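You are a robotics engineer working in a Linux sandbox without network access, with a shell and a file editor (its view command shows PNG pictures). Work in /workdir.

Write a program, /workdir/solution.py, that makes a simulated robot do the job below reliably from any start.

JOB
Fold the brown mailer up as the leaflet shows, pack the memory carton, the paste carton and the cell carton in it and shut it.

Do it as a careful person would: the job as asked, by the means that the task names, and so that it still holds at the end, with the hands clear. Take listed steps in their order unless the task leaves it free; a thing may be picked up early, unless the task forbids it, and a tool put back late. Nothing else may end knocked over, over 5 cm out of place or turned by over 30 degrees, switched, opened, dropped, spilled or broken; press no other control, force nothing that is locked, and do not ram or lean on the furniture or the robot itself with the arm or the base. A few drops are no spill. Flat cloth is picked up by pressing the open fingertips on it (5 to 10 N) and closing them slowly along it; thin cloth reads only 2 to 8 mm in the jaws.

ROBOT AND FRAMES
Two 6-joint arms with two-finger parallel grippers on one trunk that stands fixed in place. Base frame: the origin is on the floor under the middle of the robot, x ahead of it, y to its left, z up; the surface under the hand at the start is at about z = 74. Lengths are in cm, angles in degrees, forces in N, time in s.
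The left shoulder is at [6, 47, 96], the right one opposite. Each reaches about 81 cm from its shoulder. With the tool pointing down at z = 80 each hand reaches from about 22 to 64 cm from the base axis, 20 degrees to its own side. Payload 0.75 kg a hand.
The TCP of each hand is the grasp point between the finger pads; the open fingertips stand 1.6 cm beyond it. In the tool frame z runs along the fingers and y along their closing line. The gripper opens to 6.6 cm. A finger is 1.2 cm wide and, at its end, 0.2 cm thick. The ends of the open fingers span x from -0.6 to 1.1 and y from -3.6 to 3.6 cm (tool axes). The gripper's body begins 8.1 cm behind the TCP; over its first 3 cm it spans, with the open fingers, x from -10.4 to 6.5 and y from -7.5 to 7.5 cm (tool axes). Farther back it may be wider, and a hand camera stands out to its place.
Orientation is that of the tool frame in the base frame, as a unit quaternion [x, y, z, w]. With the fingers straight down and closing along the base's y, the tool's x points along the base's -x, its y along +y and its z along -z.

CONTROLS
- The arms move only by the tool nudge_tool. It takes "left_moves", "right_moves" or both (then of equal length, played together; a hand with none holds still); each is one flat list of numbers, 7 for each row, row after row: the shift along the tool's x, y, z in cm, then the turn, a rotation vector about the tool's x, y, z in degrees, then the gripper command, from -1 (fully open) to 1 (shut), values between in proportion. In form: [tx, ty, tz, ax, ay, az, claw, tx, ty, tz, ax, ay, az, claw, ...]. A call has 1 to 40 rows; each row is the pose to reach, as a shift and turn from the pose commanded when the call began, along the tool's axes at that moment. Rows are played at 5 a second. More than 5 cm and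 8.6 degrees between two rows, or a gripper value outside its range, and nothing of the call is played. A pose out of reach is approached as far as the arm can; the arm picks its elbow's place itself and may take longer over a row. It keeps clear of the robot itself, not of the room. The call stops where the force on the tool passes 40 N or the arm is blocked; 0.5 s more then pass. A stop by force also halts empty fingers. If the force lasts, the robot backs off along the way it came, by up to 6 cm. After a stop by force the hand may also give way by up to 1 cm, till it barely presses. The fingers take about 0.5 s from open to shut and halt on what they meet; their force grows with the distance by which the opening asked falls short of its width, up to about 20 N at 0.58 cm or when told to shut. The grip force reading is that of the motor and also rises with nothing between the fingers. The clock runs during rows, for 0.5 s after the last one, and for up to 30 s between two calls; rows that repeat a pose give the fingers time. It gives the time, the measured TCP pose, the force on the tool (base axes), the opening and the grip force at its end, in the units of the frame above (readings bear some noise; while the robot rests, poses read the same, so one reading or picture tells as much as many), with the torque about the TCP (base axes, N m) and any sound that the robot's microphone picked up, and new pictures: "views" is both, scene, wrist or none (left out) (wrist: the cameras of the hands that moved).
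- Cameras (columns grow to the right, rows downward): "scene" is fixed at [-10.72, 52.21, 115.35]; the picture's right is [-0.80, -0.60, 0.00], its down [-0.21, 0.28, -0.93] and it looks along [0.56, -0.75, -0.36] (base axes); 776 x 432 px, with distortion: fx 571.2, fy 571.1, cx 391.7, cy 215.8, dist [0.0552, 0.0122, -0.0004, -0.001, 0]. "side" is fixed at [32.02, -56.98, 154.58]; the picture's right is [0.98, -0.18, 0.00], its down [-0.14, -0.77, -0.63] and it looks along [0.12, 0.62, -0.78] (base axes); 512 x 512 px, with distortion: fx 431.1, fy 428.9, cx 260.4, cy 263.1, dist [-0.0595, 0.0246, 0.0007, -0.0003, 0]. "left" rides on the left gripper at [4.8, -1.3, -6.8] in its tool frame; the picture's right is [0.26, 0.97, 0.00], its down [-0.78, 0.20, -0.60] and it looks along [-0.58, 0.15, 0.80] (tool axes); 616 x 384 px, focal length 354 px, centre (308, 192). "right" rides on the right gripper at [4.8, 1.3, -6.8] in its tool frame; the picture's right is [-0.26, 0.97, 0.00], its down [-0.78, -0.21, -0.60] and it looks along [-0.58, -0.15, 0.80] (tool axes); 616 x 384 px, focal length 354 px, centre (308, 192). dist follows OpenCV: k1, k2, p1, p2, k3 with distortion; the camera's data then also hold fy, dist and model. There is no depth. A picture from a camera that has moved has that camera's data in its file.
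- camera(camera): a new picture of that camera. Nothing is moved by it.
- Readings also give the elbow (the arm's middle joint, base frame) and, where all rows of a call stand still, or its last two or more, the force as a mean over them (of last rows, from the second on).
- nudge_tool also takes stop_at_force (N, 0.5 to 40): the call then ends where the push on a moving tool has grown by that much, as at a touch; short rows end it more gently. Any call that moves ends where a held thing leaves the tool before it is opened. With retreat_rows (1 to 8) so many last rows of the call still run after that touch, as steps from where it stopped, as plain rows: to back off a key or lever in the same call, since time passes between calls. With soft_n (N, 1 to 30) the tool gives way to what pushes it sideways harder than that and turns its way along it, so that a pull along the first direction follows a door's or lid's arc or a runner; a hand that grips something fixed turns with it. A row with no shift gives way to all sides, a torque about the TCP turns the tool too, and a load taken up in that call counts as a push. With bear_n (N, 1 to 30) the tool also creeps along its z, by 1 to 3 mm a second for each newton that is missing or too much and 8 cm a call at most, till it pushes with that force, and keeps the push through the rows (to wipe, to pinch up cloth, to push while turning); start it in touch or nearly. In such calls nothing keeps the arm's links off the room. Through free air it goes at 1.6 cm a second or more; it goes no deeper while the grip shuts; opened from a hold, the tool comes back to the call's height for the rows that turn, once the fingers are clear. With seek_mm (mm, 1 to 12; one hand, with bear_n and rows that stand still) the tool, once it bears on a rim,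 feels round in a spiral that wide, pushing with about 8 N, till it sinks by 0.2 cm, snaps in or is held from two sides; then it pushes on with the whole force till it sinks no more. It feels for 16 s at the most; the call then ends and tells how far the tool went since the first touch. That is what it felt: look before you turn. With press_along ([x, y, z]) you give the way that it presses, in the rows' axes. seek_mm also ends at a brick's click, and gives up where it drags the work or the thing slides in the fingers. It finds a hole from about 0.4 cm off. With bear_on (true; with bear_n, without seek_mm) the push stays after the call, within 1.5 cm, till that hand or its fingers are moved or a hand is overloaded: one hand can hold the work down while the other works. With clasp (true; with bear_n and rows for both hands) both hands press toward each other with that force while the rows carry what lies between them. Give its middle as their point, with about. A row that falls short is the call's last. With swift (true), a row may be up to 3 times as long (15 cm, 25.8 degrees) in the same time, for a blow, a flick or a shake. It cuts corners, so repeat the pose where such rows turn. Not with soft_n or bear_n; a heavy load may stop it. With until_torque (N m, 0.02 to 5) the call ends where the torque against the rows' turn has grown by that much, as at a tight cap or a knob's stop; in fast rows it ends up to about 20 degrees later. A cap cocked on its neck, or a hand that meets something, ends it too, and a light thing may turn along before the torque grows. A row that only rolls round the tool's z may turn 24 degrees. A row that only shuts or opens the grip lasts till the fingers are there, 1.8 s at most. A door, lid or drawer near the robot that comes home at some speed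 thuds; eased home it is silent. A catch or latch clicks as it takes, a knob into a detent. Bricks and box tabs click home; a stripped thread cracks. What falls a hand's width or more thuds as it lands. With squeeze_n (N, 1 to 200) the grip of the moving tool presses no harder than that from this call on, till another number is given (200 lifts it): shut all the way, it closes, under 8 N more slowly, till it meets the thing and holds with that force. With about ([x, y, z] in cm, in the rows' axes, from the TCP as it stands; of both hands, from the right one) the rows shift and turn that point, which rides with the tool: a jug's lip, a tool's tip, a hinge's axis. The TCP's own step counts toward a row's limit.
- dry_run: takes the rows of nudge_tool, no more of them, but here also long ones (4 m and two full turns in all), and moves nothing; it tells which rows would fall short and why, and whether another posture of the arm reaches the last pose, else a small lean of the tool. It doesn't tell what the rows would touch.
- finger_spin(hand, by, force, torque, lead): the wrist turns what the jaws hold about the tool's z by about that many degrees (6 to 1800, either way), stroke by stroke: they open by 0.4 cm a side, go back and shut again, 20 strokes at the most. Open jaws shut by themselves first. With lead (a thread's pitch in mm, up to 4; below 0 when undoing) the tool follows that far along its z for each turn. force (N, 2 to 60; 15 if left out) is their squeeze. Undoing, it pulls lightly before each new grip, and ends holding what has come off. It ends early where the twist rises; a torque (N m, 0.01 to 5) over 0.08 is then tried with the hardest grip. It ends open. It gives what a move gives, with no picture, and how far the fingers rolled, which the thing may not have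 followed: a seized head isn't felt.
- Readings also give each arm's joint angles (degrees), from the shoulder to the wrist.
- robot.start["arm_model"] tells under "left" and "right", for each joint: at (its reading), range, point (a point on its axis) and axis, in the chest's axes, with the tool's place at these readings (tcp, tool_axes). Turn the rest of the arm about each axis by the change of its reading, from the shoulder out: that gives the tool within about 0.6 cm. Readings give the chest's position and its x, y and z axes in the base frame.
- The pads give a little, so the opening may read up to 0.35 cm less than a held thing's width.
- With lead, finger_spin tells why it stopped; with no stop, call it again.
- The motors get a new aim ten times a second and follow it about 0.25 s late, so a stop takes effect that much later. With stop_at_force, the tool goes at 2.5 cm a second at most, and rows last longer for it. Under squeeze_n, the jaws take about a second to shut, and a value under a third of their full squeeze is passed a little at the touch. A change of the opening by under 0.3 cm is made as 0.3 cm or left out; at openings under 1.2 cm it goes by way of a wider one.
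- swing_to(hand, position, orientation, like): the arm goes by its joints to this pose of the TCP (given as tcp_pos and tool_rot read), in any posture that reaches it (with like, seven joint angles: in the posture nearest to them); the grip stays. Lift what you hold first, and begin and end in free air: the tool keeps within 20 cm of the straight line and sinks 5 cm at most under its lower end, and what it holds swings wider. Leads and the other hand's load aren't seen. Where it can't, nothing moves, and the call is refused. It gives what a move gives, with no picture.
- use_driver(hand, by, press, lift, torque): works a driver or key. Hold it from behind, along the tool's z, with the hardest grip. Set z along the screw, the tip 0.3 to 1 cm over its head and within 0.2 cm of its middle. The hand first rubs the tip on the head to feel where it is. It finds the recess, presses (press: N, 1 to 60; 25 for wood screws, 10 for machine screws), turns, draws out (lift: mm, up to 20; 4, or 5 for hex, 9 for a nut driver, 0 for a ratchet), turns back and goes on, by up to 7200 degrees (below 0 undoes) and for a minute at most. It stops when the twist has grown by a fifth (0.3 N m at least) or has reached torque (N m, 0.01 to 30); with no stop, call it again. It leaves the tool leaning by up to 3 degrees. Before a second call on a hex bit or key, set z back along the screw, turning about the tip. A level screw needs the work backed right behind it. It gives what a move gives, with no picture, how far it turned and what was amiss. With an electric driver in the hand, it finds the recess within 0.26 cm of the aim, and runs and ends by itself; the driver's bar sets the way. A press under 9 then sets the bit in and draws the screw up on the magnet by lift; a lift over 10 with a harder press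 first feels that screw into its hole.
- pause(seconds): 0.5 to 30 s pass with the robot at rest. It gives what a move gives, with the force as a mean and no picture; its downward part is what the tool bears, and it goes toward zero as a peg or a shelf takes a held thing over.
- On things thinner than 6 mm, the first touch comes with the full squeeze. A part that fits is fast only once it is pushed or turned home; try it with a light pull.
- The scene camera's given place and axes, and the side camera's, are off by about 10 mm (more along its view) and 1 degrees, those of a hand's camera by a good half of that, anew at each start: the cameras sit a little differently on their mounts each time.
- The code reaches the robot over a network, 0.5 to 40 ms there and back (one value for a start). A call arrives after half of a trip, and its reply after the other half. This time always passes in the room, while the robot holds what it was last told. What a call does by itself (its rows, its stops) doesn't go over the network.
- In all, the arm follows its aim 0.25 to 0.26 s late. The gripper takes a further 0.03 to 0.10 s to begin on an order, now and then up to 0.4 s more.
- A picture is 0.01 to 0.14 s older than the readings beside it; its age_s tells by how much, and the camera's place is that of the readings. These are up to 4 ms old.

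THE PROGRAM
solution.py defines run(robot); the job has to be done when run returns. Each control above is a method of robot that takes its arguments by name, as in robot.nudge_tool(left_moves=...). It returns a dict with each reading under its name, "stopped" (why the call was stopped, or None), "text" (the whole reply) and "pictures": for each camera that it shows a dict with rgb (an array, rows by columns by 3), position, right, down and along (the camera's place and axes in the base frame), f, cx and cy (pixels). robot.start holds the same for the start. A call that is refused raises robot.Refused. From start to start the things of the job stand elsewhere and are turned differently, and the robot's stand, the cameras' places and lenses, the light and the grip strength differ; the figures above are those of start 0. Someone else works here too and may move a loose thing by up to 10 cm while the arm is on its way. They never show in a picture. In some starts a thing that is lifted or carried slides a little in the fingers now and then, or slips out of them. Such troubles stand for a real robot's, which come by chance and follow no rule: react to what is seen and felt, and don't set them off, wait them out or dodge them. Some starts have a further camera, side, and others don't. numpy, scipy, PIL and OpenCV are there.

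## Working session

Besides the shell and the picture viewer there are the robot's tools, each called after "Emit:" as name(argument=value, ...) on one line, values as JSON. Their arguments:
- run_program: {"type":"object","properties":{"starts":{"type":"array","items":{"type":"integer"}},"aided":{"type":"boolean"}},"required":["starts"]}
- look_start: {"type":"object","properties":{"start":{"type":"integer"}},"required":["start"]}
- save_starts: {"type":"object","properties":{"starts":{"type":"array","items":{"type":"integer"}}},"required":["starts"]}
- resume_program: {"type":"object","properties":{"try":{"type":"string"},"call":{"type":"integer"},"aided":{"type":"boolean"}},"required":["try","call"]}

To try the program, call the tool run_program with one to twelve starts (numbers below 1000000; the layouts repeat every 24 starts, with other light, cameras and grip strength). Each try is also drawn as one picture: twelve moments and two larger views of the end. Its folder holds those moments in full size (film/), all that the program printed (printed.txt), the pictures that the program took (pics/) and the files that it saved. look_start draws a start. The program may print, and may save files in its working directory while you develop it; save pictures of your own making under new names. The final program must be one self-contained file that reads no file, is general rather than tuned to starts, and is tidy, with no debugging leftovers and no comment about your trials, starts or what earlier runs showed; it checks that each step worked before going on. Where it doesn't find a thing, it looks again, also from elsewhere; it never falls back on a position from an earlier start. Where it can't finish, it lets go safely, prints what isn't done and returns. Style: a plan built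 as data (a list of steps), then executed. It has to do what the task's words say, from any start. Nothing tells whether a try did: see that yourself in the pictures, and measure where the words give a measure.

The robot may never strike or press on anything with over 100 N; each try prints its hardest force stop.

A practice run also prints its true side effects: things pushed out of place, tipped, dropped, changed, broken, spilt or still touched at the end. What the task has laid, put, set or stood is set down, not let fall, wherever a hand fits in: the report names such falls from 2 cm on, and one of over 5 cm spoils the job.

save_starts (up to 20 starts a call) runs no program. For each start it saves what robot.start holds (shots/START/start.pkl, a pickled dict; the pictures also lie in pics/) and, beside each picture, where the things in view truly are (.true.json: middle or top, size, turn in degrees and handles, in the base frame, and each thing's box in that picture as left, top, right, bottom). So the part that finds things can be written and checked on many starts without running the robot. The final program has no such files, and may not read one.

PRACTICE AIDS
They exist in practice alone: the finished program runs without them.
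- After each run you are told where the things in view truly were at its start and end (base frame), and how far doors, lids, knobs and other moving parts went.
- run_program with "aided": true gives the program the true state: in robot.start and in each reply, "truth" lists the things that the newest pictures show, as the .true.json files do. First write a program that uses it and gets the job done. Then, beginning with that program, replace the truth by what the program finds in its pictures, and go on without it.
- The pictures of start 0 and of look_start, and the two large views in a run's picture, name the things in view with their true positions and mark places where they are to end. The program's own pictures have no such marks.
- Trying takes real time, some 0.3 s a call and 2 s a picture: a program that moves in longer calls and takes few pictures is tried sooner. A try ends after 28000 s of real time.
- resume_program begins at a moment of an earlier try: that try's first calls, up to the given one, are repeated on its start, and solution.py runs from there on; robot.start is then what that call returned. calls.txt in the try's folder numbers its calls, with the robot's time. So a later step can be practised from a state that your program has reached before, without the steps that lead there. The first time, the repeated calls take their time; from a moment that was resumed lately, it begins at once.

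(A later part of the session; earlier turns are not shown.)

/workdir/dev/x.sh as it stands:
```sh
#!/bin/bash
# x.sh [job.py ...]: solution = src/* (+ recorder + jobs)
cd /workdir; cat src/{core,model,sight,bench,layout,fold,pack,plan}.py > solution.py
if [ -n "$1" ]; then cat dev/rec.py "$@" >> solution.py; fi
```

```bash
cd /workdir; cat src/fold.py
```

```text
# ---------------------------------------------------------------- a hand at work

class Worker:
    """One hand. Poses about the mailer are written for the left hand; the right one mirrors them."""

    def __init__(self, bench, side):
        self.bench, self.side, self.body, self.arm = bench, side, bench.body, bench.body[side]

    def pose(self, *args, **options):
        return frame_at(self.bench.mailer.place, self.side)(*args, **options)

    def move(self, *poses, **options):
        self.body.move(**options, **{self.side: list(poses)})

    def swing(self, pose, dwell=0):
        self.body.swing(dwell, **{self.side: pose})

    def choose(self, poses, *choices, **options):
        return self.body.choose(self.side, poses, *choices, **options)

    def own(self, panel):
        return f"{self.side} {panel}"

    def approach(self, pose):
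        """Goes to a pose near the mailer. Unless the other hand holds it, it may have been moved meanwhile."""
        self.swing(pose, dwell=0 if self.bench.holder else 2)
        if not self.bench.holder:
            self.bench.confirm(self.side)

    def expect(self, angles):
        """Names the creases about to be worked, each with the angles at which it may end; the likeliest first."""
        self.bench.outcomes = [dict(zip(angles, choice)) for choice in product(*angles.values())]

    def withdraw(self):
        self.bench.stand_by(self.side)
        self.bench.inspect()

    def touch(self, pose, force, step=0.4):
        self.move(pose.raised(1.6))
        self.move(pose.raised(0.5), pose.pushing(force), step=step, dwell=1)

    def loosen(self):
        """Comes away from whatever the hand touches or pinches."""
        hand = self.arm.goal
        if hand.tip[2] < TABLE + STAND_BY[0][2] - 1 or hand.shut or self.arm.width < 1:
            loose = hand.opened(min(self.arm.width + 3, OPEN) if hand.shut else hand.width)
            self.move(hand.raised(0), loose, loose, loose.backed(3).raised(1.5), loose.backed(7).raised(5), squeeze=200)

    def let_go(self):
        self.loosen()
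        self.bench.stand_by(self.side)


def release(bench):
    if bench.holder:
        worker, bench.holder = bench.holder[0], None
        worker.let_go()


def steer(bench, goal):
    """One stage of the blank's way to a place, with fingertips that press on it."""
    body, force = bench.body, 9
    end, ways = next_stage(bench, bench.mailer.place[:3], goal, hindrance(bench, *bench.cartons.values()))
    body.swing(2, **{side: way[0].raised(6) for side, way in ways.items()})
    bench.confirm(*ways)
    body.move(**{side: way[0].raised(1.5) for side, way in ways.items()})
    body.move(step=0.4, dwell=1, **{side: [way[0].raised(0.5), way[0].pushing(force)] for side, way in ways.items()})
    body.move(step=1, dwell=1, **{side: [
        replace(hand, push=force * (ahead / max(2 * np.linalg.norm(ahead), 0.2) - (0, 0, 1)))
        for hand, ahead in zip(way, np.gradient([hand.tip for hand in way], axis=0))] for side, way in ways.items()})
    body.move(**{side: [way[-1].pushing(force), way[-1].raised(0.7), way[-1].raised(6)] for side, way in ways.items()})
    bench.mailer.place[:3] = end
    bench.stand_by(*ways)
    bench.inspect()


# ---------------------------------------------------------------- folding
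# Folded card springs back, so each crease is bent well past its place and kept there a while.

ENDS = {"back": 1, "front": -1}
EAR_LENGTH = 4.55


class Folder(Worker):
    """The holds and strokes that make the box."""

    def hold(self, way):
        release(self.bench)
        way(self)
        self.bench.holder = self, way
        self.bench.inspect()

    def press(self, spot, angles, force):
        self.approach(self.pose((*spot, 6), aim(*angles)))
        self.touch(self.pose((*spot, 0.35), aim(*angles)), force)

    def press_floor(self):
        """Bears on the floor with the hand turned so that both walls can rise beside it."""
        def poses(camera):
            return [self.pose((-1.5, 1, z), aim(-80, 45, camera)) for z in (0.35, 6)]

        self.press((-1.5, 1), (-80, 45, *self.choose(poses, (15, 25, 0, 35, -12, 45))), 14)

    def press_side(self):
        self.press((1, 13.5), (-90, 43, 180), 18)

    def press_rim(self):
        """Bears on the side wall's top with both fingertips, beside the lid's way."""
        def pose(y, z, inward=0.0, down=0.0):
            return self.pose((-0.7, y, z), aim(-90, 40, -90), 5.8, push=(0, -inward, -down))

        self.approach(pose(12, 12))
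        self.move(pose(8.3, 8.5))
        self.move(pose(8.3, 7.4), pose(8.2, 6.9, 2, 12), step=0.4, dwell=2)

    def wall_grip(self, width, part=0.0, place=None):
        """Jaws round the front wall, `part` of the way from upright to how it leans;
        between the wings once they are bent."""
        frame = frame_at(self.bench.mailer.place if place is None else place, self.side)
        lean = part * 5 * cos(self.bench.folds["front wall"])
        y, tilt = (-2, 25) if self.bench.folds[self.own("wing")] > 45 else (3, 40)
        return frame((-WALL_X - lean, y, 4.2), aim(-90, tilt, 90), width, shut=width <= CARD)

    def pinch_wall(self, force=8):
        grip = self.wall_grip
        self.approach(grip(4, 1).raised(9))
        self.move(grip(4, 1).raised(3), grip(4, 1), grip(2.5, 0.5), grip(1.5))
        self.move(grip(CARD), dwell=3)
        self.move(grip(CARD).pushing(force), dwell=1)
        if not 0.1 < self.arm.width < 0.7:
            raise Failed("the front wall isn't between the fingers")

    def drag_box(self, goal):
        self.pinch_wall(force=0)
        before = self.bench.mailer.folded({})
        start = before.place[:3]
        places = np.linspace(start, start + (*(goal - start)[:2], wrap(goal[2] - start[2])), 6)
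        self.move(*(self.wall_grip(CARD, place=place) for place in places), step=1, turn=4, dwell=3)
        self.bench.mailer.place[:3] = places[-1]
        self.bench.take_along(before)
        self.let_go()
        self.bench.inspect()

    def ear_frame(self, end, x, wall=None):
        """Axes on the crease of an ear: y out along the flat ear, z off its wall."""
        name, sign = f"{end} wall", SIDES[self.side]
        axes, shift = self.bench.mailer.folded({} if wall is None else {name: wall}).frames()[name]
        return Frame(shift + axes @ vec(x * ENDS[end], EAR_Y * sign, 0), axes * (1, sign, 1))

    def scoop_ear(self, end):
        """One fingertip stands by the crease; the other takes the ear's edge, close to the table, and turns it up."""
        def pose(lean, angle=-2.5, shut=False):
            axes = rot_x(angle) @ rot_y(-lean) @ aim(90, 0, 180)
            return self.ear_frame(end, 8)((0, -1.3, CARD), axes, EAR_LENGTH + 0.9 if shut else OPEN, -1, shut=shut)

        pose = partial(pose, *self.choose(lambda lean: [pose(lean), pose(lean, 38, True)], (0, 5, 10, 15, -8)))
        self.approach(pose().raised(6))
        self.expect({self.own(f"{end} ear"): (17, 0)})
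        self.touch(pose(), 10, step=0.3)
        self.move(pose(shut=True).pushing(10), dwell=6, squeeze=7)
        self.move(*(pose(angle, True).pushing(10) for angle in (-5, -5, 38)), turn=7.5)
        loose = replace(pose(38), width=OPEN)
        self.move(loose.raised(1), loose.raised(1), loose.raised(6), squeeze=200)
        self.withdraw()

    def lift_wall(self, end):
        """Slips a finger under the bent ear, pinches it, and lifts its wall by it."""
        ear, wall = (self.bench.folds[name] for name in (self.own(f"{end} ear"), f"{end} wall"))
        along, top, rest = aim(-90, 40, 180)[:, 2], 65, 29

        def edge(angle):
            return vec(0, EAR_LENGTH * cos(angle), CARD / 2 + EAR_LENGTH * sin(angle))

        def under(x, pitch, angle=ear, out=0.0, up=0.0):
            tip = edge(angle) + along * min((edge(ear)[2] - CARD) / cos(40), 2) + (0, out, up)
            return self.ear_frame(end, x)(tip, aim(-90, 40, 180) @ rot_y(pitch * ENDS[end]), 3.3, 1)

        def grip(x, pitch, angle, width=CARD, force=0.0):
            return self.ear_frame(end, x, angle)((0, 1.22, 1.6), aim(-90, 40, 180) @ rot_y(pitch * ENDS[end]),
                                                 width, 0, (0, 0, force), width <= CARD)

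        way = self.choose(lambda *way: [under(*way, out=2.2), grip(*way, wall), grip(*way, top)],
                          (8.2, 7.2), (25, 18, 10, 2))
        under, grip = partial(under, *way), partial(grip, *way)
        self.approach(under(out=2.2, up=6))
        self.expect({f"{end} wall": (27, 14, 0), self.own(f"{end} ear"): (24, 5)})
        self.move(under(out=2.2, up=1.5))
        self.move(under(out=2.2, up=0.3), under(out=1.2), under(out=-0.3),
                  *(under(angle) for angle in (25, 35) if angle > ear), grip(wall, 2), step=0.7)
        self.move(grip(wall), dwell=3)
        self.move(*(grip(angle, force=4) for angle in np.linspace(wall + 7, top, 9)), dwell=1)
        self.move(*(grip(top + (rest - top) * part, force=4 - 4 * part) for part in np.linspace(0, 1, 6)))
        loose = grip(rest, 2.5)
        self.move(loose, loose, loose.backed(4), loose.backed(4).raised(5))
        self.withdraw()

    def fork(self, angle, force=0.0, y=None, gap=0.0, low=True, width=4.0):
        """Open jaws round the side of the lid, whose back rests on one fingertip."""
        radius = 8.6 if low else np.interp(angle, (30, 88, 114), (18, 18.6, 8.6))
        y = np.interp(angle, (60, 90), (6.2 if low else 4, 6.2)) if y is None else y
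        along = aim(np.interp(angle, (30, 88, 114, 143), (-70, -90, -82, -80)),
                    np.interp(angle, (88, 114, 143), (64, 58, 56)), 0)[:, 2]
        normal = vec(-sin(angle), 0, cos(angle))
        tip = vec(WALL_X + radius * cos(angle), y, CARD / 2 + radius * sin(angle)) - (CARD / 2 + gap) * normal
        return self.pose(tip, facing(along, normal), width, -1, normal * force)

    def sweep_back(self, top=143, seconds=15):
        """Leads the back wall over by the lid: far out while it is low, near its crease from upright on."""
        folds = self.bench.folds
        low = folds["back wall"] > 55
        start = folds["back wall"] + folds["lid"] * (0.3 if low else 0.65)
        fork = partial(self.fork, low=low, width=5 if top < 100 else 4)
        self.approach(fork(start, y=17 if low else 12, gap=2).raised(4))
        flattened = {self.own("back ear"): (0,)} if top > 100 else {}
        self.expect({"back wall": (86, 72, 58, 43, 28), "lid": (0, 20), **flattened})
        self.move(fork(start, y=15 if low else 11, gap=2), fork(start, gap=2), fork(start))
        self.move(*(fork(angle, min((angle - start) / 20, np.interp(angle, (90, 114, 140), (1.5, 2.8, 4))))
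                    for angle in np.linspace(start, top, 2 + int((top - start) / 7))), step=2)
        self.body.wait(seconds)
        self.move(*(fork(angle, (angle - 83) / 25, low=True) for angle in np.linspace(top, 83, 2 + (top - 83) // 9)),
                  fork(83, gap=2, low=True), fork(83, y=16, gap=2, low=True))
        self.withdraw()

    def sweep_front(self, top=143, seconds=10):
        """The shut fingers push the front wall over from outside."""
        def pose(angle, force=0.0, gap=0.0):
            x, z = ((6.22 * cos(angle) + 0.45, 6.22 * sin(angle) - 1.3) if angle <= 90 else
                    (4.9 * cos(angle) + 0.45 * sin(angle), 4.9 * sin(angle) - 0.35 * cos(angle)))
            return self.pose((-WALL_X - x - gap, -5, CARD / 2 + z), aim(0, 22, 180),
                             push=force * vec(sin(angle), 0, cos(angle)))

        start = self.bench.folds["front wall"]
        self.approach(pose(start, gap=1).raised(7))
        self.expect({"front wall": (84, 65, 46, 28), self.own("front ear"): (0,)})
        self.move(pose(start, gap=1))
        self.move(*(pose(angle, min(4, (angle - start) / 9)) for angle in np.linspace(start, top, 12)))
        self.body.wait(seconds)
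        self.move(*(pose(angle, (angle - 85) / 17) for angle in np.linspace(top, 85, 5)[1:]),
                  pose(78, gap=1), pose(78, gap=1).raised(9))
        self.withdraw()

    def fold_ear(self, end):
        """The shut fingers lead an ear in about its crease. At the back they begin low, since the
        wall gives way, and the gripper has to be in front of the lid's wing before it goes in."""
        sign, back = ENDS[end], end == "back"
        hinge = 5.3 + 2.5 * cos(self.bench.folds[f"{end} wall"])

        def pose(angle, force=0.0, gap=0.55, out=0.0):
            radius, z, tilt, azimuth = (np.interp(angle, (20, 42, 75), values) for values in (
                (3.7, 3.4, 3.1), (1.9, 2, 3.3), (54, 55, 60), (-86, -78, -72)))
            x = np.interp(angle, (60, 130), (hinge, 6.4))
            if not back:
                x, z, tilt, azimuth = hinge, 3.5, 61, -90
            y = EAR_Y + out + radius * cos(angle) + 0.3 * sin(angle)
            return self.pose((sign * (x - radius * sin(angle) + gap * cos(angle)), y, z),
                             aim(azimuth, tilt, azimuth - 90), push=-force * vec(sign * cos(angle), sin(angle), 0))

        self.approach(pose(0, gap=2.4, out=3.5).raised(5))
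        self.expect({self.own(f"{end} ear"): (92, 65, 35, 5), f"{end} wall": (70, 85) if back else (88,)})
        self.move(pose(0, gap=2.4, out=3).raised(0.5), pose(0, gap=2.2), step=2)
        self.move(pose(0, 2.5), pose(20, 2.5), pose(42, 2.5), step=1.2, dwell=1)
        self.move(*(pose(angle, 2) for angle in np.linspace(58, 162 if back else 138, 7)), step=1.2)
        self.body.wait(8)
        self.move(*map(pose, (135, 120, 105, 85, 70)), pose(70).backed(6), pose(70).backed(7).raised(6), step=1.2)
        self.withdraw()

    def lift_side(self):
        """A finger pad takes the flat side's outer edge and lifts it by friction."""
        def pose(y, z, inward=0.0, down=0.0):
            return self.pose((-2.5, y, z), aim(-90, 20, 180), 3, 1, (0, -inward, -down))

        def arc(angle, force=0.0, out=0.0):
            radius = np.interp(angle, (0, 3, 6, 10, 15, 22, 30, 60), (12.98, 12.96, 12.9, 12.75, 12.5, 12.2, 12, 11.8))
            return pose(SIDE_Y + radius * cos(angle) + out, 0.1 + radius * sin(angle),
                        force * cos(angle), force * sin(angle) / 2)

        self.approach(pose(EDGE_Y + 1.2, 6))
        self.expect({self.own("outer wall"): (32, 16, 0)})
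        self.touch(pose(EDGE_Y + 1.2, 0.1), 2)
        self.move(pose(EDGE_Y + 1, 0.1, 1.5, 2), pose(EDGE_Y, 0.1, 1.5, 2), pose(EDGE_Y, 0.1, 4, 2), step=0.3, dwell=1)
        self.move(*(arc(angle, 4) for angle in (1, 3, 6, 10, 15, 22, 30, 41, 52, 63, 74)), dwell=5)
        self.move(arc(59, out=1.2), arc(44, out=2.5), arc(29, out=3.7), arc(29, out=3.7).raised(4))
        self.withdraw()

    def roll_pose(self, lean, outer, top, inner, force=2.5, gap=0.0):
        """One fingertip on the inner wall's back; the other comes to lie outside the outer wall."""
        angle = outer + top + inner
        along = np.interp(angle, (55, 140, 200, 235), (3.2, 3.2, 4, 4.2))
        y, z, _ = (vec(SIDE_Y, CARD / 2, 0) + (TOP_Y - SIDE_Y) * heading(outer)
                   + (INNER_Y - TOP_Y) * heading(outer + top) + along * heading(angle)
                   + (CARD / 2 + 0.26 * max(sin(angle), 0) + gap) * heading(angle - 90))
        tilt = np.interp(angle, (55, 120, 200, 250), (45, 32, 14, 0))
        axes = rot_y(np.interp(angle, (55, 150), (0, -lean))) @ aim(-90, tilt, 180)
        return self.pose((-0.7, y, max(z, CARD)), axes, np.interp(angle, (125, 170, 195, 225), (0, 6, 6, 4.4)), -1,
                         force * vec(0, -sin(angle), cos(angle)))

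    def roll_side(self):
        """Rolls the side wall up and over the ears, pinches it flat and slides its tab home."""
        def pinch(lean, y, z, tilt, width, force, shut=True):
            return self.pose((-0.7, y, z), rot_y(-lean) @ aim(-90, tilt, 180), width, -1, (0, force, 0), shut)

        lean, = self.choose(lambda lean: [pinch(lean, 6, 2.1, -6, 2.9, 0)], (21, 25, 29, 33))
        pinch, roll = partial(pinch, lean), partial(self.roll_pose, lean)
        creases = [self.own(name) for name in ("outer wall", "wall top", "inner wall")]
        start, clicks = vec(*(self.bench.folds[name] for name in creases)), self.body.clicks
        under, out = roll(*start, 0, 1.5), self.bench.mailer.axes[:, 1] * SIDES[self.side]
        self.approach(under.moved(5.5 * out).raised(5))
        self.bench.outcomes = [dict(zip(creases, angles)) for angles in (
            (90, 85, 95), (70, 60, 70), (47, 53, 44), (40, 25, 20), (25, 5, 10))]
        self.move(under.moved(4 * out).raised(0.5), under)
        self.move(*(roll(*start + vec(91 - start[0], 8, 8) * part, 1.5 * part) for part in np.linspace(0, 1, 5)),
                  step=1.5)
        self.move(*(roll(91, top, 12) for top in (45, 60, 75, 85)), step=1.5)
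        self.move(*(roll(91, 90, inner) for inner in (20, 32, 45)), step=1)
        self.move(pinch(5.4, 2.7, 0, 4, 2, False), pinch(6.3, 2.1, -6, 2.9, 3, False), step=1)
        self.move(pinch(6.6, 2.1, -6, 2.4, 3), dwell=3)
        self.move(pinch(7.6, 2.6, 0, 1.4, 5), pinch(8, 3, 5, 1, 5), turn=3, dwell=3)
        self.move(pinch(8, 2.6, 0, 1, 0), dwell=1)
        self.move(pinch(8, 2.6, 0, 1, 0), dwell=3, squeeze=7)
        self.move(pinch(8, 1.4, 0, 1, 0).pushing(16), step=0.3, dwell=3)
        loose = self.arm.goal.opened(3)
        self.move(*[pinch(8, 1.4, 0, 1, 0)] * 2, loose, loose, loose.backed(7), loose.backed(7).raised(4), squeeze=200)
        if self.body.clicks > clicks:
            self.bench.lock(self.side)
        self.withdraw()

    def seat_side(self):
        """Presses on the rolled wall's top till its tab clicks into the slot."""
        top, clicks = self.pose((0, 8.5, 6.7), rot_y(-21) @ aim(-90, 0, 180)), self.body.clicks
        self.approach(top.raised(6))
        self.touch(top, 10)
        self.move(top.pushing(14), dwell=3)
        self.move(top.raised(1), top.raised(6))
        self.withdraw()
        if self.body.clicks > clicks or self.bench.folds[self.own("outer wall")] > 84:
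            self.bench.lock(self.side)

    def fold_wing(self):
        def pose(angle, force=0.0, gap=0.55, radius=4.3):
            azimuth = np.interp(angle, (20, 110), (-90, -70))
            tip = WALL_X - radius * sin(angle) + gap * cos(angle), WING_Y + radius * cos(angle) + 0.4 * sin(angle), 11.6
            return self.pose(tip, aim(azimuth, 75, azimuth - 90), push=-force * heading(angle))

        self.approach(pose(0, gap=2, radius=9))
        self.expect({self.own("wing"): (98, 75, 50, 25, 0)})
        self.move(pose(0, gap=2))
        self.move(*(pose(angle, 2.7) for angle in np.linspace(0, 158, 13)), step=1.3)
        self.body.wait(8)
        self.move(*map(pose, (150, 130, 110, 90, 75)), pose(75).backed(5), step=1.5)
        self.withdraw()

    def view_profile(self):
        """Withdraws by way of a place from which the lid and the tuck show from the side."""
        self.swing(self.pose((1, 17, 16), aim(-90, 30, 75), OPEN), dwell=3)
        profile = self.bench.view(self.side)
        self.bench.stand_by(self.side)
        self.bench.track([profile, *map(self.bench.view, self.bench.mounts)])

    def fold_tuck(self):
        """Pinches the tuck from above and turns it forward."""
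        def pose(lean, lid, tuck, force=0.0, width=CARD):
            axes = rot_y(-lid - tuck - min(force, max(tuck, 0))) @ aim(-90, lean, 90)
            return self.pose(on_tuck(lid, tuck, 2) + (0, 2, 0), axes, width, shut=width <= CARD).pushing(force)

        lid, tuck = self.bench.folds["lid"], self.bench.folds["tuck"]
        way = np.linspace((lid, tuck), (-3, 96), 14)
        pose = partial(pose, *self.choose(lambda lean: [pose(lean, *angles) for angles in way], (0, 6, 12, 18)))
        self.approach(self.pose(on_tuck(lid, tuck, 7.3) + (0, 2, 0), aim(-35, max(tuck + 10, 20), 90), 5))
        self.expect({"tuck": (55, 30, 5), "lid": (0, 15)})
        self.move(pose(lid, tuck, width=4))
        self.move(pose(lid, tuck), dwell=3)
        self.move(*(pose(*angles, 4) for angles in way))
        self.body.wait(10)
        self.move(pose(-2, 90, 3), pose(-1, 75, 2), pose(0, 60))
        loose = pose(0, 60, width=4)
        self.move(loose, loose, loose.backed(7))
        self.view_profile()

    def shut_lid(self):
        """Open jaws straddle the corner of lid and tuck, bend the tuck in and lead it
        behind the front wall; then the fingertip that rests on the lid presses it shut."""
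        def corner(lean, lid, tuck, gap, force):
            tilt, spot = max(0, lid - 25), on_tuck(lid, tuck, 3.8, CARD / 2)
            depth = CARD / 2 - (spot - on_tuck(lid, tuck, 0)) @ vec(cos(lid), 0, sin(lid))
            axes = rot_y(-tilt) @ aim(-90, lean, 90)
            return self.pose(spot, axes, depth / cos(lid - tilt) + gap, -1).pushing(force)

        start, tucks = np.clip(self.bench.folds["lid"], 0, 54), np.linspace(self.bench.folds["tuck"] + 5, 118, 5)
        caught = max(start, 25)
        lean, = self.choose(lambda lean: [corner(lean, start, tucks[0], 0.6, 0).backed(5)], (0, 6, 12, 18))
        corner = partial(corner, lean)
        self.approach(corner(start, tucks[0], 0.6, 0).backed(5))
        self.expect({"lid": (90, 78, 62, 45, 28, 10), "tuck": (92, 60)})
        self.move(corner(start, tucks[0], 0.6, 0).backed(1),
                  *(corner(start, tuck, 0.6, force) for tuck, force in zip(tucks, (0, 3, 4, 5, 6))),
                  *(corner(lid, 120, 0.4, 6) for lid in np.linspace(start, caught, 4)[1:]), step=1.2)
        self.move(corner(caught, 122, -0.2, 4), squeeze=11, dwell=3)
        self.move(*(corner(lid, 122, -0.2, 4) for lid in np.linspace(caught, 64, 6)[1:]), step=1.5)
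        self.move(self.on_lid(68, 4, 15, 4.2), self.on_lid(70, 5, 0, 4.8), self.on_lid(76, 5, 0), squeeze=200, step=1.2)
        release(self.bench)
        self.push_lid(80, 12)

    def on_lid(self, lid, force, tilt=8, width=OPEN):
        return self.pose(on_tuck(lid, 0, 6.5 - LID_LENGTH, CARD / 2), rot_y(-tilt) @ aim(-90, 7, 90), width, 1,
                         -force * vec(cos(lid), 0, sin(lid)))

    def push_lid(self, lid, force):
        self.move(self.on_lid(lid, 7), self.on_lid(90, force), step=1.2, dwell=5)
        self.body.wait(5)
        self.move(*(self.on_lid(90, 0).raised(height) for height in (0, 1, 9)))
        self.view_profile()

    def press_lid(self):
        """Presses home a lid whose tuck is in."""
        lid = self.bench.folds["lid"]
        self.approach(self.on_lid(lid, 0).raised(6))
        self.expect({"lid": (90, lid)})
        self.move(self.on_lid(lid, 0).raised(1))
        self.push_lid(lid, 18)


def on_tuck(lid, tuck, along, off=0.0):
    """A point `along` the tuck from its crease and `off` its back, with the back wall upright."""
    def way(angle):
        return vec(-sin(angle), 0, cos(angle))

    return (vec(WALL_X, 0, CARD / 2 + WALL_HEIGHT) + LID_LENGTH * way(lid)
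            + along * way(lid + tuck) + off * way(lid + tuck - 90))
```

```bash
cd /workdir; cat src/bench.py src/model.py
```

```text
# ---------------------------------------------------------------- the bench

# Where the mailer's floor lies best for both arms.
WORK = vec(41, -10, 0)

# Poses of a left hand about that place: its tip and its aim.
SURVEY = (((-2, 23, 24), (0, 5, 180)), ((-5, 25, 24), (180, 20, 180)), ((-2, 17, 15), (-90, 28, 180)),
          ((-4, 15, 14), (-100, 36, 150)), ((-2, 21, 19), (-90, 10, 90)), ((4, 21, 22), (-80, 25, 25)))
STAND_BY = ((-4, 21, 18), (-95, 27, 140))

# Shifts of the survey's poses, for looking again from elsewhere.
VIEWPOINTS = (vec(0, 0, 0), vec(4, 3, 4), vec(0, 7, 3))


def frame_at(place, side):
    """Axes on the table, mirrored so that y points to that hand's side."""
    return Frame(vec(*place[:2], TABLE), rot_z(place[2]) * (1, SIDES[side], 1))


def stand_by_pose(side):
    """Where a hand is out of the way and sees its side of the mailer."""
    tip, angles = STAND_BY
    return frame_at(WORK, side)(tip, aim(*angles), OPEN)


def near(place, goal, slack=1.0):
    return np.hypot(*place[:2] - goal[:2]) < 1.3 * slack and abs(wrap(place[2] - goal[2])) < 4 * slack


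class Bench:
    """What is known of the things on the table, and the means to look at them."""

    def __init__(self, robot):
        self.body = Body(robot)
        self.mounts = {name: np.zeros(6) for name in robot.start["pictures"]}
        self.mailer = Mailer(WORK)
        self.cartons = {name: Carton(name, WORK) for name in CARTONS}
        self.table = self.tables = self.flat_place = self.holder = None
        self.clutter = np.zeros(CELLS.shape[:2], bool)
        self.gauges, self.blanks, self.outcomes, self.viewpoints = [], [], [{}], list(VIEWPOINTS)
        self.locked, self.laid, self.lost, self.barred = set(), set(), set(), set()

    @property
    def folds(self):
        return self.mailer.folds

    def view(self, name):
        reply = self.body.robot.camera(camera=name)
        return View(name, reply["pictures"][name], self.body, self.mounts[name])

    def stand_by(self, *sides):
        self.body.swing(dwell=3, **{side: stand_by_pose(side) for side in sides})

    def step_aside(self, side):
        """Leaves the whole table to the other hand."""
        self.body.swing(**{side: frame_at((0, 0, 0), side)((36, 40, 24), aim(-90, 15, 140), OPEN)})

    def survey(self):
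        """Pictures of the table from the fixed cameras and from several places with each hand."""
        views = []
        for tip, angles in SURVEY:
            tip = tip + self.viewpoints[0]
            self.body.swing(dwell=3, **{side: frame_at(WORK, side)(tip, aim(*angles), OPEN) for side in SIDES})
            views += [self.view(name) for name in (SIDES if views else self.mounts)]
        self.stand_by(*SIDES)
        return views + [self.view(side) for side in SIDES]

    def missing(self, thing):
        """The trouble of a survey that doesn't show a thing. The next one is made from other places."""
        self.viewpoints.append(self.viewpoints.pop(0))
        return Failed(f"{thing} isn't in sight")

    def find_mounts(self, views):
        """Learns from the fingers in the pictures how each hand's camera sits."""
        self.gauges, self.blanks = [], []
        for side in SIDES:
            fingers = [FingerSighting(view) for view in views if view.arm is self.body[side]][1:4]
            unknowns = unknown(self.mounts[side], (0.5, 0.5, 0.8, 0.5, 0.5, 0.5), (3, 4, 5, 0, 1, 2), 0)
            adjust_from(0.6 * CUBE, fingers, unknowns, (1, 1, 0.6, 0.4, 0.25, 0.15, 0.1, 0.1))
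            self.gauges += fingers
        for view in views:
            view.cover = view.robot_cover()

    def calibrate(self, views, reaches):
        """Fits the arms' and cameras' errors to pictures of the flat blank. True if all then agree."""
        blanks = self.blanks + [self.mailer.at(*self.mailer.place[:3])]
        sightings = [Sighting(view, blanks[-1], self.cartons.values()) for view in views]
        unknowns = [entry for blank in blanks for entry in unknown(blank.place, (9, 9, 20))]
        for name, mount in self.mounts.items():
            unknowns += unknown(mount, (0.5,) * 5 + (0.8,) if name in SIDES else (1,) * 5 + (1.5,), expected=0)
        for arm in self.body.arms.values():
            unknowns += unknown(arm.offset, (0.7, 0.7, 0.7, 3, 3, 3), expected=0)
            unknowns += unknown(arm.shift, (0.7, 0.7, 0.2), expected=0)
        adjust(self.gauges + sightings, unknowns, reaches)
        for arm in self.body.arms.values():
            arm.goal = arm.now()
        self.mailer.place[:] = blanks[-1].place
        sound = sum(share([sighting]) < 0.5 for sighting in sightings) < 3
        if sound:
            self.gauges, self.blanks = self.gauges + sightings, blanks
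        return sound

    def find_carton(self, name, views, centre=WORK, span=50):
        """Seeks a carton within `span` of a place: lying flat, on its side, or askew on something.
        True if its edges are there."""
        carton, steps = self.cartons[name], np.arange(-span, span, 1.5)
        xs, ys, flat = centre[0] + steps, centre[1] + steps, CARTONS[name]
        fits = [(0.5, carton.place.copy(), carton.size)]
        carton.shape(flat)
        search(carton, views, xs[(xs > 18) & (xs < 80)], ys, np.arange(0, 180, 22.5))
        start, attitudes = carton.place.copy(), [(flat, (), 0), (flat[[0, 2, 1]], (), 0.1)]
        if (np.abs((carton.origin - self.mailer.origin) @ self.mailer.axes)[:2] < (9, 12)).all():
            attitudes.append((flat, (3, 30, 30), 0.05))
        for size, askew, doubt in attitudes:
            carton.shape(size)
            carton.place[:] = start
            seen = self.fit_carton(name, views, (0, 45, 90, 135), (40, 3, 3, *askew))
            if carton.gather("corners")[:, 2].min() > TABLE - 0.7:
                fits.append((seen - doubt, carton.place.copy(), size))
        seen, carton.place[:], size = max(fits, key=lambda fit: fit[0])
        carton.shape(size)
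        return seen > 0.5

    def fit_carton(self, name, views, turns=(0,), spreads=(40, 3, 3), reaches=(2, 1.5, 1, 0.7, 0.5, 0.3)):
        """Fits a carton to the pictures, and gives the part of its outline that they show."""
        carton = self.cartons[name]
        others = [self.mailer] + [other for other in self.cartons.values() if other is not carton]
        sightings = [Sighting(view, carton, others) for view in views]
        adjust_from(np.c_[list(turns)], sightings, unknown(carton.place, spreads, (2, 0, 1, 3, 4, 5)), reaches)
        return share(sightings)

    def look_at_carton(self, name, side):
        """Brings a carton's place up to date, and looks about for it where it isn't plainly there."""
        carton, views = self.cartons[name], [self.view(side)]
        before = carton.place.copy()
        if self.fit_carton(name, views) > 0.7:
            return
        carton.place[:] = before
        views += [self.view(camera) for camera in self.mounts if camera != side]
        if not self.find_carton(name, views, before, 15):
            self.lost.add(name)
            raise Failed(f"the {name} carton isn't in sight")

    def look_at_load(self, name, side):
        """Sees how a carton sits in the fingers."""
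        if self.fit_carton(name, [self.view(side)], spreads=(3, 1, 1, 0.7, 8, 2)) < 0.5:
            raise Failed(f"the {name} carton doesn't sit well in the fingers")

    def inspect(self, cameras=None):
        """Brings the mailer's place and folds up to date."""
        self.track([self.view(name) for name in cameras or self.mounts])

    def seek_mailer(self):
        try:
            self.inspect()
        except Failed:
            self.track(self.survey())

    def confirm(self, *sides):
        """A last look before a hand touches the mailer."""
        before = self.mailer.place.copy()
        self.inspect((*sides, "scene"))
        if not near(self.mailer.place, before):
            raise Failed("the mailer has been moved")

    def track(self, views):
        """Fits the mailer to the pictures, from each of the states in which the last stroke may have left it."""
        mailer, before, outcomes = self.mailer, self.mailer.folded({}), self.outcomes
        sightings = [Sighting(view, mailer, self.cartons.values()) for view in views]
        fits = [self.fit_mailer(sightings, before, outcome) for outcome in outcomes]
        if max(fit[1] for fit in fits) < 0.7:
            steps, moved = np.arange(-14, 14.1, 2), before.folded(outcomes[0])
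            search(moved, views, before.place[0] + steps, before.place[1] + steps, before.place[2] + 5 * steps)
            fits += [self.fit_mailer(sightings, before.at(*moved.place), outcome) for outcome in outcomes]
        _, seen, best = max(fits, key=lambda fit: fit[0] + 3 * (fit is fits[0]))
        mailer.become(best if seen > 0.5 else before)
        if seen <= 0.5:
            raise Failed("the mailer isn't where it should be")
        self.outcomes = [{}]
        self.take_along(before)

    def take_along(self, before):
        """The cartons that the mailer held where it was before have gone with it."""
        for carton in filter(before.holds, self.cartons.values()):
            carton.place[:2] = self.mailer.point(*(carton.origin - before.origin) @ before.axes)[:2]
            carton.place[2] += self.mailer.place[2] - before.place[2]

    def fit_mailer(self, sightings, start, outcome):
        """Gives how well the fit agrees with the pictures, which part of its outline they show, and the fit."""
        mailer = self.mailer
        mailer.become(start.folded(outcome))
        loose = [name for name in CREASES if name in outcome or mailer.folds[name] and not self.fixed(name)]
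        unknowns = unknown(mailer.place, (3, 3, 10))
        unknowns += unknown(mailer.folds, [8 if name in outcome else 3 for name in loose], loose)
        adjust(sightings, unknowns, (3, 2, 1.5, 1, 0.7, 0.5, 0.4))
        mailer.folds["lid"] = min(mailer.folds["lid"], 92)
        return agreement(sightings), share(sightings), mailer.folded({})

    def lock(self, side):
        self.locked.add(side)
        self.outcomes = [{}]
        self.folds.update({crease: 90.0 for crease in CREASES if self.fixed(crease) or crease == "back wall"})

    def fixed(self, crease):
        """Whether the crease is part of a side wall that has been locked."""
        side, panel = (crease + " ").split(" ", 1)
        return side in self.locked and "wing" not in panel


# ---------------------------------------------------------------- the things
# The mailer's frame lies on the table under the middle of its floor: x points to the
# lid, y to the left. All outlines are those of the flat blank.

CARD = 0.3
WALL_X, WALL_HEIGHT, LID_LENGTH = 5.15, 6.3, 9.94
SIDE_Y, EAR_Y, WING_Y = 8.82, 8.5, 7.71
TOP_Y, INNER_Y, EDGE_Y = 15.13, 15.82, 21.8


def mirrored(half):
    return half + [(x, -y) for x, y in half[::-1]]


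class Face:
    """A flat convex piece of a thing, with points spread along its edges and over it."""

    def __init__(self, outline, thickness, spacing):
        corners = np.array(outline, float)
        sides = np.roll(corners, -1, 0) - corners
        lengths = np.linalg.norm(sides, axis=1)
        normals = sides[:, ::-1] * (1, -1) / lengths[:, None]
        self.normals = normals * np.sign(((corners - corners.mean(0)) * normals).sum(1))[:, None]
        self.limits = (corners * self.normals).sum(1)
        self.thickness = thickness
        self.corners = np.c_[corners, np.full(len(corners), thickness / 2)]
        self.rim, self.outward = np.array([
            ((*corner + side * along / length, thickness / 2), (*normal, 0))
            for corner, side, length, normal in zip(corners, sides, lengths, self.normals) if length > 0.9
            for along in np.linspace(0.3, length - 0.3, max(2, int(length / spacing)))]).swapaxes(0, 1)
        grid = corners.mean(0) + np.mgrid[-4:5, -4:5].reshape(2, -1).T * 4 * spacing
        grid = grid[self.holds(grid, -0.2)]
        self.spread = np.c_[grid, np.full(len(grid), thickness / 2)]

    def holds(self, points, margin=0.0):
        return (points[:, :2] @ self.normals.T <= self.limits + margin).all(1)


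class Thing:
    """Something made of faces. `place` is x, y, turn, lift, pitch and roll."""
    halo = np.zeros((0, 3))

    def __init__(self, name, place):
        self.name = name
        self.place = np.r_[place, np.zeros(6 - len(place))].astype(float)

    @property
    def origin(self):
        return vec(self.place[0], self.place[1], TABLE + self.place[3])

    @property
    def axes(self):
        return rot_z(self.place[2]) @ rot_y(self.place[4]) @ rot_x(self.place[5])

    def point(self, *own):
        return self.origin + self.axes @ own

    def at(self, *place):
        """A likeness of the thing at another place."""
        other = copy(self)
        Thing.__init__(other, self.name, place)
        return other

    def gather(self, kind):
        """The faces' corners, rim or spread points in the base frame."""
        return np.vstack([getattr(self.faces[name], kind) @ axes.T + shift
                          for name, (axes, shift) in self.frames().items()])

    def pierce(self, eye, points):
        """For rays from the eye through the points: how far along them (1 at the
        point) the first face lies, and that face's normal."""
        first, normal = np.full(len(points), np.inf), np.zeros((len(points), 3))
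        for name, (axes, shift) in self.frames().items():
            face, start, way = self.faces[name], (eye - shift) @ axes, (points - eye) @ axes
            far = (face.thickness / 2 - start[2]) / np.where(way[:, 2] == 0, 1e-9, way[:, 2])
            hit = (far > 0) & (far < first) & face.holds(start + way * far[:, None], 0.1)
            first[hit], normal[hit] = far[hit], axes[:, 2]
        return first, normal


def panels():
    """name: (parent, a point of the crease, the way out from it, outline)."""
    table = {
        "floor": (None, (0, 0), (1, 0), mirrored([(-5.15, 8.82), (5.15, 8.82)])),
        "front wall": ("floor", (-5.15, 0), (-1, 0), mirrored([(-11.37, 8.5), (-5.15, 8.5)])),
        "back wall": ("floor", (5.15, 0), (1, 0), mirrored([(5.15, 8.5), (11.45, 8.5)])),
        "lid": ("back wall", (11.45, 0), (1, 0), mirrored([(11.45, 7.71), (21.39, 7.71)])),
        "tuck": ("lid", (21.39, 0), (1, 0), mirrored([(21.39, 7.22), (25, 7.2), (26.42, 6.62), (27.02, 5.2)]))}
    ear = [(5.5, 8.5), (5.5, 12.6), (5.75, 13.05), (9.6, 13.05), (11.1, 10.7), (11.2, 8.5)]
    for side, s in SIDES.items():
        for name, parent, y, outline in (
                ("front ear", "front wall", EAR_Y, [(-x, y) for x, y in ear]),
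                ("back ear", "back wall", EAR_Y, ear),
                ("wing", "lid", WING_Y, [(11.75, 7.71), (11.8, 8.5), (12.3, 9.7), (13.7, 11.4), (16, 13),
                                         (19, 13), (20.72, 7.71)]),
                ("outer wall", "floor", SIDE_Y, [(-5.3, 8.82), (-5.3, 15.13), (5.3, 15.13), (5.3, 8.82)]),
                ("wall top", f"{side} outer wall", TOP_Y,
                 [(-4.95, 15.13), (-4.91, 15.82), (4.91, 15.82), (4.95, 15.13)]),
                ("inner wall", f"{side} wall top", INNER_Y,
                 [(-4.91, 15.82), (-4.6, 21.8), (4.6, 21.8), (4.91, 15.82)])):
            table[f"{side} {name}"] = (parent, (0, s * y), (0, s), [(x, s * y) for x, y in outline])
    return table


PANELS = panels()
CREASES = list(PANELS)[1:]


class Mailer(Thing):
    """Where the mailer lies, and how far each crease is folded (degrees)."""
    faces = {name: Face(panel[3], CARD, 0.7) for name, panel in PANELS.items()}

    def __init__(self, place, folds=()):
        super().__init__("mailer", place)
        self.folds = {**dict.fromkeys(PANELS, 0.0), **dict(folds)}

    def at(self, *place):
        return Mailer(place, self.folds)

    def folded(self, folds):
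        return Mailer(self.place, {**self.folds, **folds})

    def become(self, other):
        self.place[:] = other.place
        self.folds.update(other.folds)

    def holds(self, thing):
        corners = (thing.gather("corners") - self.origin) @ self.axes
        return (np.abs(corners) < (WALL_X + 0.5, SIDE_Y, WALL_HEIGHT)).all()

    def frames(self):
        """For each panel, axes and shift that take points of the flat blank to where it has them."""
        frames = {"floor": (self.axes, self.origin)}
        for name, (parent, crease, out, _) in PANELS.items():
            if parent:
                axes, shift = frames[parent]
                hinge = vec(*crease, CARD / 2)
                fold = rot_x(out[1] * self.folds[name]) if out[1] else rot_y(-out[0] * self.folds[name])
                frames[name] = axes @ fold, shift + axes @ (hinge - fold @ hinge)
        return frames


# ---------------------------------------------------------------- the cartons

CARTONS = {"memory": vec(8.2, 4.2, 1.6), "paste": vec(9.0, 2.6, 1.8), "cell": vec(5.2, 3.6, 1.6)}


class Carton(Thing):
    """A small box; its frame lies under its middle, with x along its length."""

    def __init__(self, name, place):
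        super().__init__(name, place)
        self.shape(CARTONS[name])

    def shape(self, size):
        """Takes the length, width and height that it has as it lies."""
        self.size, self.faces, self.sides = size, {}, {}
        self.halo = np.array([(size / 2 + (2, 2, 0)) * (i, j, 1) for i, j in product((-1, 0, 1), repeat=2) if i or j])
        for k, sign in product(range(3), (1, -1)):
            axes = np.roll(np.eye(3), 2 - k, 1) * (1, sign, sign)
            a, b, depth = np.abs(self.size @ axes) / 2
            self.faces[k, sign] = Face(mirrored([(-a, b), (a, b)]), 0, 0.35)
            self.sides[k, sign] = axes, axes[:, 2] * depth + vec(0, 0, self.size[2] / 2)

    def frames(self):
        own, origin = self.axes, self.origin
        return {name: (own @ axes, origin + own @ shift) for name, (axes, shift) in self.sides.items()}
```

```bash
cd /workdir; dev/x.sh; cmp solution.py /tmp/solution_073.py && echo same; cat dev/d.py; cat dev/lq.sh; cat dev/aid.py; cat dev/spy.py; ls runs | tail -20
```

```text
same
# d.py run from to [side]: per-call details in the mailer's frame
exec(open('/workdir/dev/v.py').read())
_a=open('/workdir/dev/aid.py').read();exec(_a[_a.index('def short'):_a.index('Worker.__eq__')])
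def load(run):
    R=Replay(run);S=pickle.load(open(f'/workdir/runs/{run}/states.pkl','rb'));return R,S
def bench_at(R,S,s,n):
    st=dict(R.get(0),pictures=S['pictures'])
    for h in SIDES:
        a=s['arms'][h];st.update({h+'_tcp_pos':a['read'][0],h+'_tool_rot':Rotation.from_matrix(a['read'][1]).as_quat(),h+'_grip_width':a['width'],h+'_wrist_force':a['force']})
    B=Bench(Rb(st));restore(B,pickle.loads(pickle.dumps(s)));return B
def views_at(R,B,n,k):
    i=[e[0] for e in R.log].index(n);V=[]
    for j in range(i-k+1,i+1):
        for c,p in R.get(j)['pictures'].items(): V.append(View(c,p,B.body,B.mounts[c]))
    return V
def details(run,a,b,sides=None):
    R,S=load(run);tr=[t for t in S['tracks'] if 'creases' in t and 'brown mailer' in t['F']];t=min(tr,key=lambda t:abs(t['n']-a));B=bench_at(R,S,t['state'],a)
    g=np.median([u['place'][:2]-u['F']['brown mailer']['centre'][:2] for u in sorted(tr,key=lambda t:abs(t['n']-a))[:5]],0);said={}
    for n,name,k,e,T in R.log:
        if not a<=n<=b or name=='camera': continue
        m=T['brown mailer'];p=tplace(m,1);o=vec(*p[:2]+g,74);M=rot_z(p[2]);s=f"#{n} M{p[0]:.1f},{p[1]:.1f},{p[2]:.0f}"+(f",t{m['tilt']}" if m['tilt'] else '')
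        for c,v in T.items():
            if 'now' in v and abs(said.get(c,0)-v['now'])>1.5: said[c]=v['now'];s+=f" {short(tname(c))}={v['now']:.0f}"
        for h in SIDES:
            if h+'_moves' in k or sides and h[0] in sides:
                A=B.body[h];A.take(e);s+=f" |{h[0]}{len(k.get(h+'_moves',[]))//7} w{A.width:.1f} "+' '.join(str((M.T@(A.now(f).tip-o)).round(1).tolist()).replace(' ','') for f in((1,-1) if A.width>.5 else(0,)))+f" F{(M.T@A.force).round().astype(int).tolist()}".replace(', ',',')
        print(s,*[l for l in e['text'].split('\n') if 'hear' in l],str(e['stopped'] or '')[:60])
if __name__=='__main__' and len(sys.argv)>3 and sys.argv[0].endswith('d.py'): details(sys.argv[1],int(sys.argv[2]),int(sys.argv[3]),*sys.argv[4:])
#!/bin/bash
# lq.sh glob [from to]: very compact log (only retries, failures, large errors)
/workdir/dev/lg.sh "$@" | sed -E 's/ [LR](WT|IW)=[0-9]+(\([+-][0-9]+\))?//g; s/ #[0-9]+ [a-z]+\/side [0-9.]+ \[[^]]*\] e\[[^]]*\]//g; s/ [LR][BF]E=-[0-9]+\([+-][0-9]+\)//g; s/ e\[-?0\.[0-5],-?0\.[0-5],(-?[01]\.[0-9]|-?0\.[0-5],-?[01]\.[0-9])\]//g; s/( #[0-9]+)+( #[0-9]+)/\2/g; s/ #[0-9]+$//' | grep -vE '^#[0-9]+ (let go of M|hold M|measure up):$'

# ---- dev: logging, truth override, resume
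import builtins
AID=globals().get('AID',False);RESUME=globals().get('RESUME');UPTO=globals().get('UPTO');FROM=globals().get('FROM')
STATES={};TRACKS=[];LOGF=open('log.txt','w')
def log(*a): builtins.print(*a,file=LOGF,flush=True)
def short(n): return ''.join(w[0] for w in n.split()).upper().replace('LW','Lw').replace('RW','Rw') if 'wing' in n else ''.join(w[0] for w in n.split()).upper()
def tname(n): return n.replace('lid wing','wing').replace('tuck flap','tuck')
def tplace(t,m=0): return vec(*t['centre'][:2],wrap(t['yaw']+90*m))
def state(B):
    return pickle.loads(pickle.dumps(dict(mounts=B.mounts,place=B.mailer.place,folds=B.folds,cartons={n:c.place for n,c in B.cartons.items()},
        table=None if B.table is None else np.packbits([B.table,B.tables]),flat=B.flat_place,blanks=[b.place for b in B.blanks],locked=B.locked,laid=B.laid,clicks=B.body.clicks,
        holder=B.holder and (B.holder[0].side,B.holder[1].__name__),T=B.body.robot.T,
        arms={h:dict(offset=a.offset,shift=a.shift,drift=a.drift,lens=a.lens,command=a.command,read=a.read,width=a.width,force=a.force,goal=dict(a.goal.__dict__)) for h,a in B.body.arms.items()})))
def restore(B,s,folders=None):
    B.mounts=s['mounts'];B.mailer.place[:]=s['place'];B.folds.update(s['folds']);B.flat_place=s['flat'];B.blanks=[Mailer(p) for p in s['blanks']];B.locked=s['locked']
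    for n,p in s['cartons'].items(): B.cartons[n].place[:]=p
    B.laid=s.get('laid') or {n for n in CARTONS if B.mailer.holds(B.cartons[n])}
    if s['table'] is not None: B.table,B.tables=np.unpackbits(s['table'])[:2*CELLS[...,0].size].reshape(2,*CELLS.shape[:2])>0;B.clutter=hindrance(B)>0
    for h,d in s['arms'].items(): B.body[h].__dict__.update(d,goal=Hand(**d['goal']))
    B.holder=s['holder'] and (Folder(B,s['holder'][0]),getattr(Folder,s['holder'][1]))
Worker.__eq__=lambda a,b:a.side==b.side
def fresh(R,k):
    F={}
    for e in R.log[-k:]:
        for t in e[3].get('truth',[]): F[tname(t['name'].replace('brown mailer ',''))]=t
    return F
_track=Bench.track;SAID={}
def track(B,views):
    outcomes=B.outcomes;R=B.body.robot;s=state(B);t0=time.process_time();err=None;creases=list(outcomes[0])
    try: _track(B,views)
    except Failed as e: err=e
    F=fresh(R,len(views));TRACKS.append(dict(n=R.n,k=len(views),creases=creases,outcomes=outcomes,state=s,F=F,place=B.mailer.place.copy(),folds=dict(B.folds)))
    o=f'  #{R.n} t{B.body.reply["time_s"]:.0f} cpu{time.process_time()-t0:.1f}'
    if 'brown mailer' in F:
        m=F['brown mailer'];p=tplace(m,1);d=B.mailer.place[:3]-p;d[2]=wrap(d[2]);o+=f" M{p.round(1).tolist()} e{d.round(1).tolist()}"+(f" tilt{m['tilt']}" if m['tilt'] else '')
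    for n in CREASES:
        if n in F:
            v=F[n]['now'];d=B.folds[n]-v
            if abs(SAID.get(n,0)-v)>2.5 or abs(d)>5 or n in creases: o+=f' {short(n)}={v:.0f}'+(f'({d:+.0f})' if abs(d)>3 else '');SAID[n]=v
            if AID: B.folds[n]=v
        elif n in creases: o+=f' {short(n)}=?({B.folds[n]:.0f})'
    log(o.replace(', ',','),err or '')
    if err and not AID: raise err
Bench.track=track
_fit=Bench.fit_carton
def fit_carton(B,name,views,*a,**k):
    R=B.body.robot;s=state(B);ok=_fit(B,name,views,*a,**k);t=R.T.get(name+' carton');c=B.cartons[name];o=f'  #{R.n} {name}{"" if c.size[1]>c.size[2] else "/side"} {ok:.2f} {c.place.round(1).tolist()}'
    TRACKS.append(dict(n=R.n,k=len(views),carton=name,state=s,F=fresh(R,len(views)),place=c.place.copy(),a=a,kw=k))
    if t:
        d=np.r_[c.point(0,0,c.size[2]/2)-t['centre'],(c.place[2]-t['yaw']+90)%180-90];o+=f" e{d.round(1).tolist()} tilt{t['tilt']}"
    log(o.replace(', ',','));return ok
Bench.fit_carton=fit_carton
_note=Body.note
def note(b,r):
    _note(b,r);x=[l for l in r['text'].split('\n') if 'hear' in l]
    if x or r['stopped']: log(f'  #{b.robot.n}',*x,str(r['stopped'] or '')[:110])
Body.note=note
_achieve=achieve
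def achieve(B,step):
    if not hasattr(step,'raw'):
        step.raw=step.act
        def act():
            R=B.body.robot;STATES[R.n]=dict(state(B),top=B.top);log(f'#{R.n} {step.what}')
            try: step.raw()
            except Failed as e: log(f'  #{R.n} FAILED {e}');raise
        step.act=act
    return _achieve(B,step)
def print(*a): pass
def run(robot):
    R=Rec(robot);first=0
    if RESUME:
        old=pickle.load(open(f'/workdir/runs/{RESUME[0]}/states.pkl','rb'));s=old['states'][RESUME[1]];R.n=RESUME[1];R.T=s['T'];first=s['top']
        R.start=dict(robot.start,pictures=old['pictures'])
        for h in SIDES:
            a=s['arms'][h];R.start.update({h+'_tcp_pos':a['read'][0],h+'_tool_rot':Rotation.from_matrix(a['read'][1]).as_quat(),h+'_grip_width':a['width'],h+'_wrist_force':a['force']})
        R.start.setdefault('time_s',0)
    B=Bench(R);end='END'
    if RESUME: restore(B,s)
    try:
        if 'job' in globals(): B.top=first;job(B)
        else:
            for B.top,step in enumerate(make_plan(B)):
                if B.top<first: continue
                if step.what==UPTO: STATES[R.n]=dict(state(B),top=B.top);break
                if not achieve(B,step): recover(B);end='NOT DONE '+step.what;break
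    except Exception:
        import traceback;end=traceback.format_exc()[-600:]
    finally:
        log(f'#{R.n}',end);builtins.print(end);R.save()
        pickle.dump(dict(states=STATES,tracks=TRACKS,pictures={c:dict(p,rgb=None) for c,p in R.start['pictures'].items()}),open('states.pkl','wb'))

# ---- dev: pictures (for the truth) after every call of some strokes
import inspect as _ins
SPY=globals().get('SPY',('shut_lid',))
_send=Body.send
def send(b,plan,options):
    try: _send(b,plan,options)
    finally:
        fs=[f.function for f in _ins.stack(0)]
        if any(s in fs for s in SPY) and not any(s in fs for s in('view_profile','approach','withdraw')):
            for c in b.robot.start['pictures']:
                if c!='right': b.robot.camera(camera=c)
Body.send=send
072_start166
072_start167
073_start168
073_start169
073_start171
073_start172
073_start175
073_start177
073_start183
073_start184
073_start186
073_start189
074_start170
074_start171
074_start172
074_start174
074_start180
074_start186
074_start187
074_start189
```

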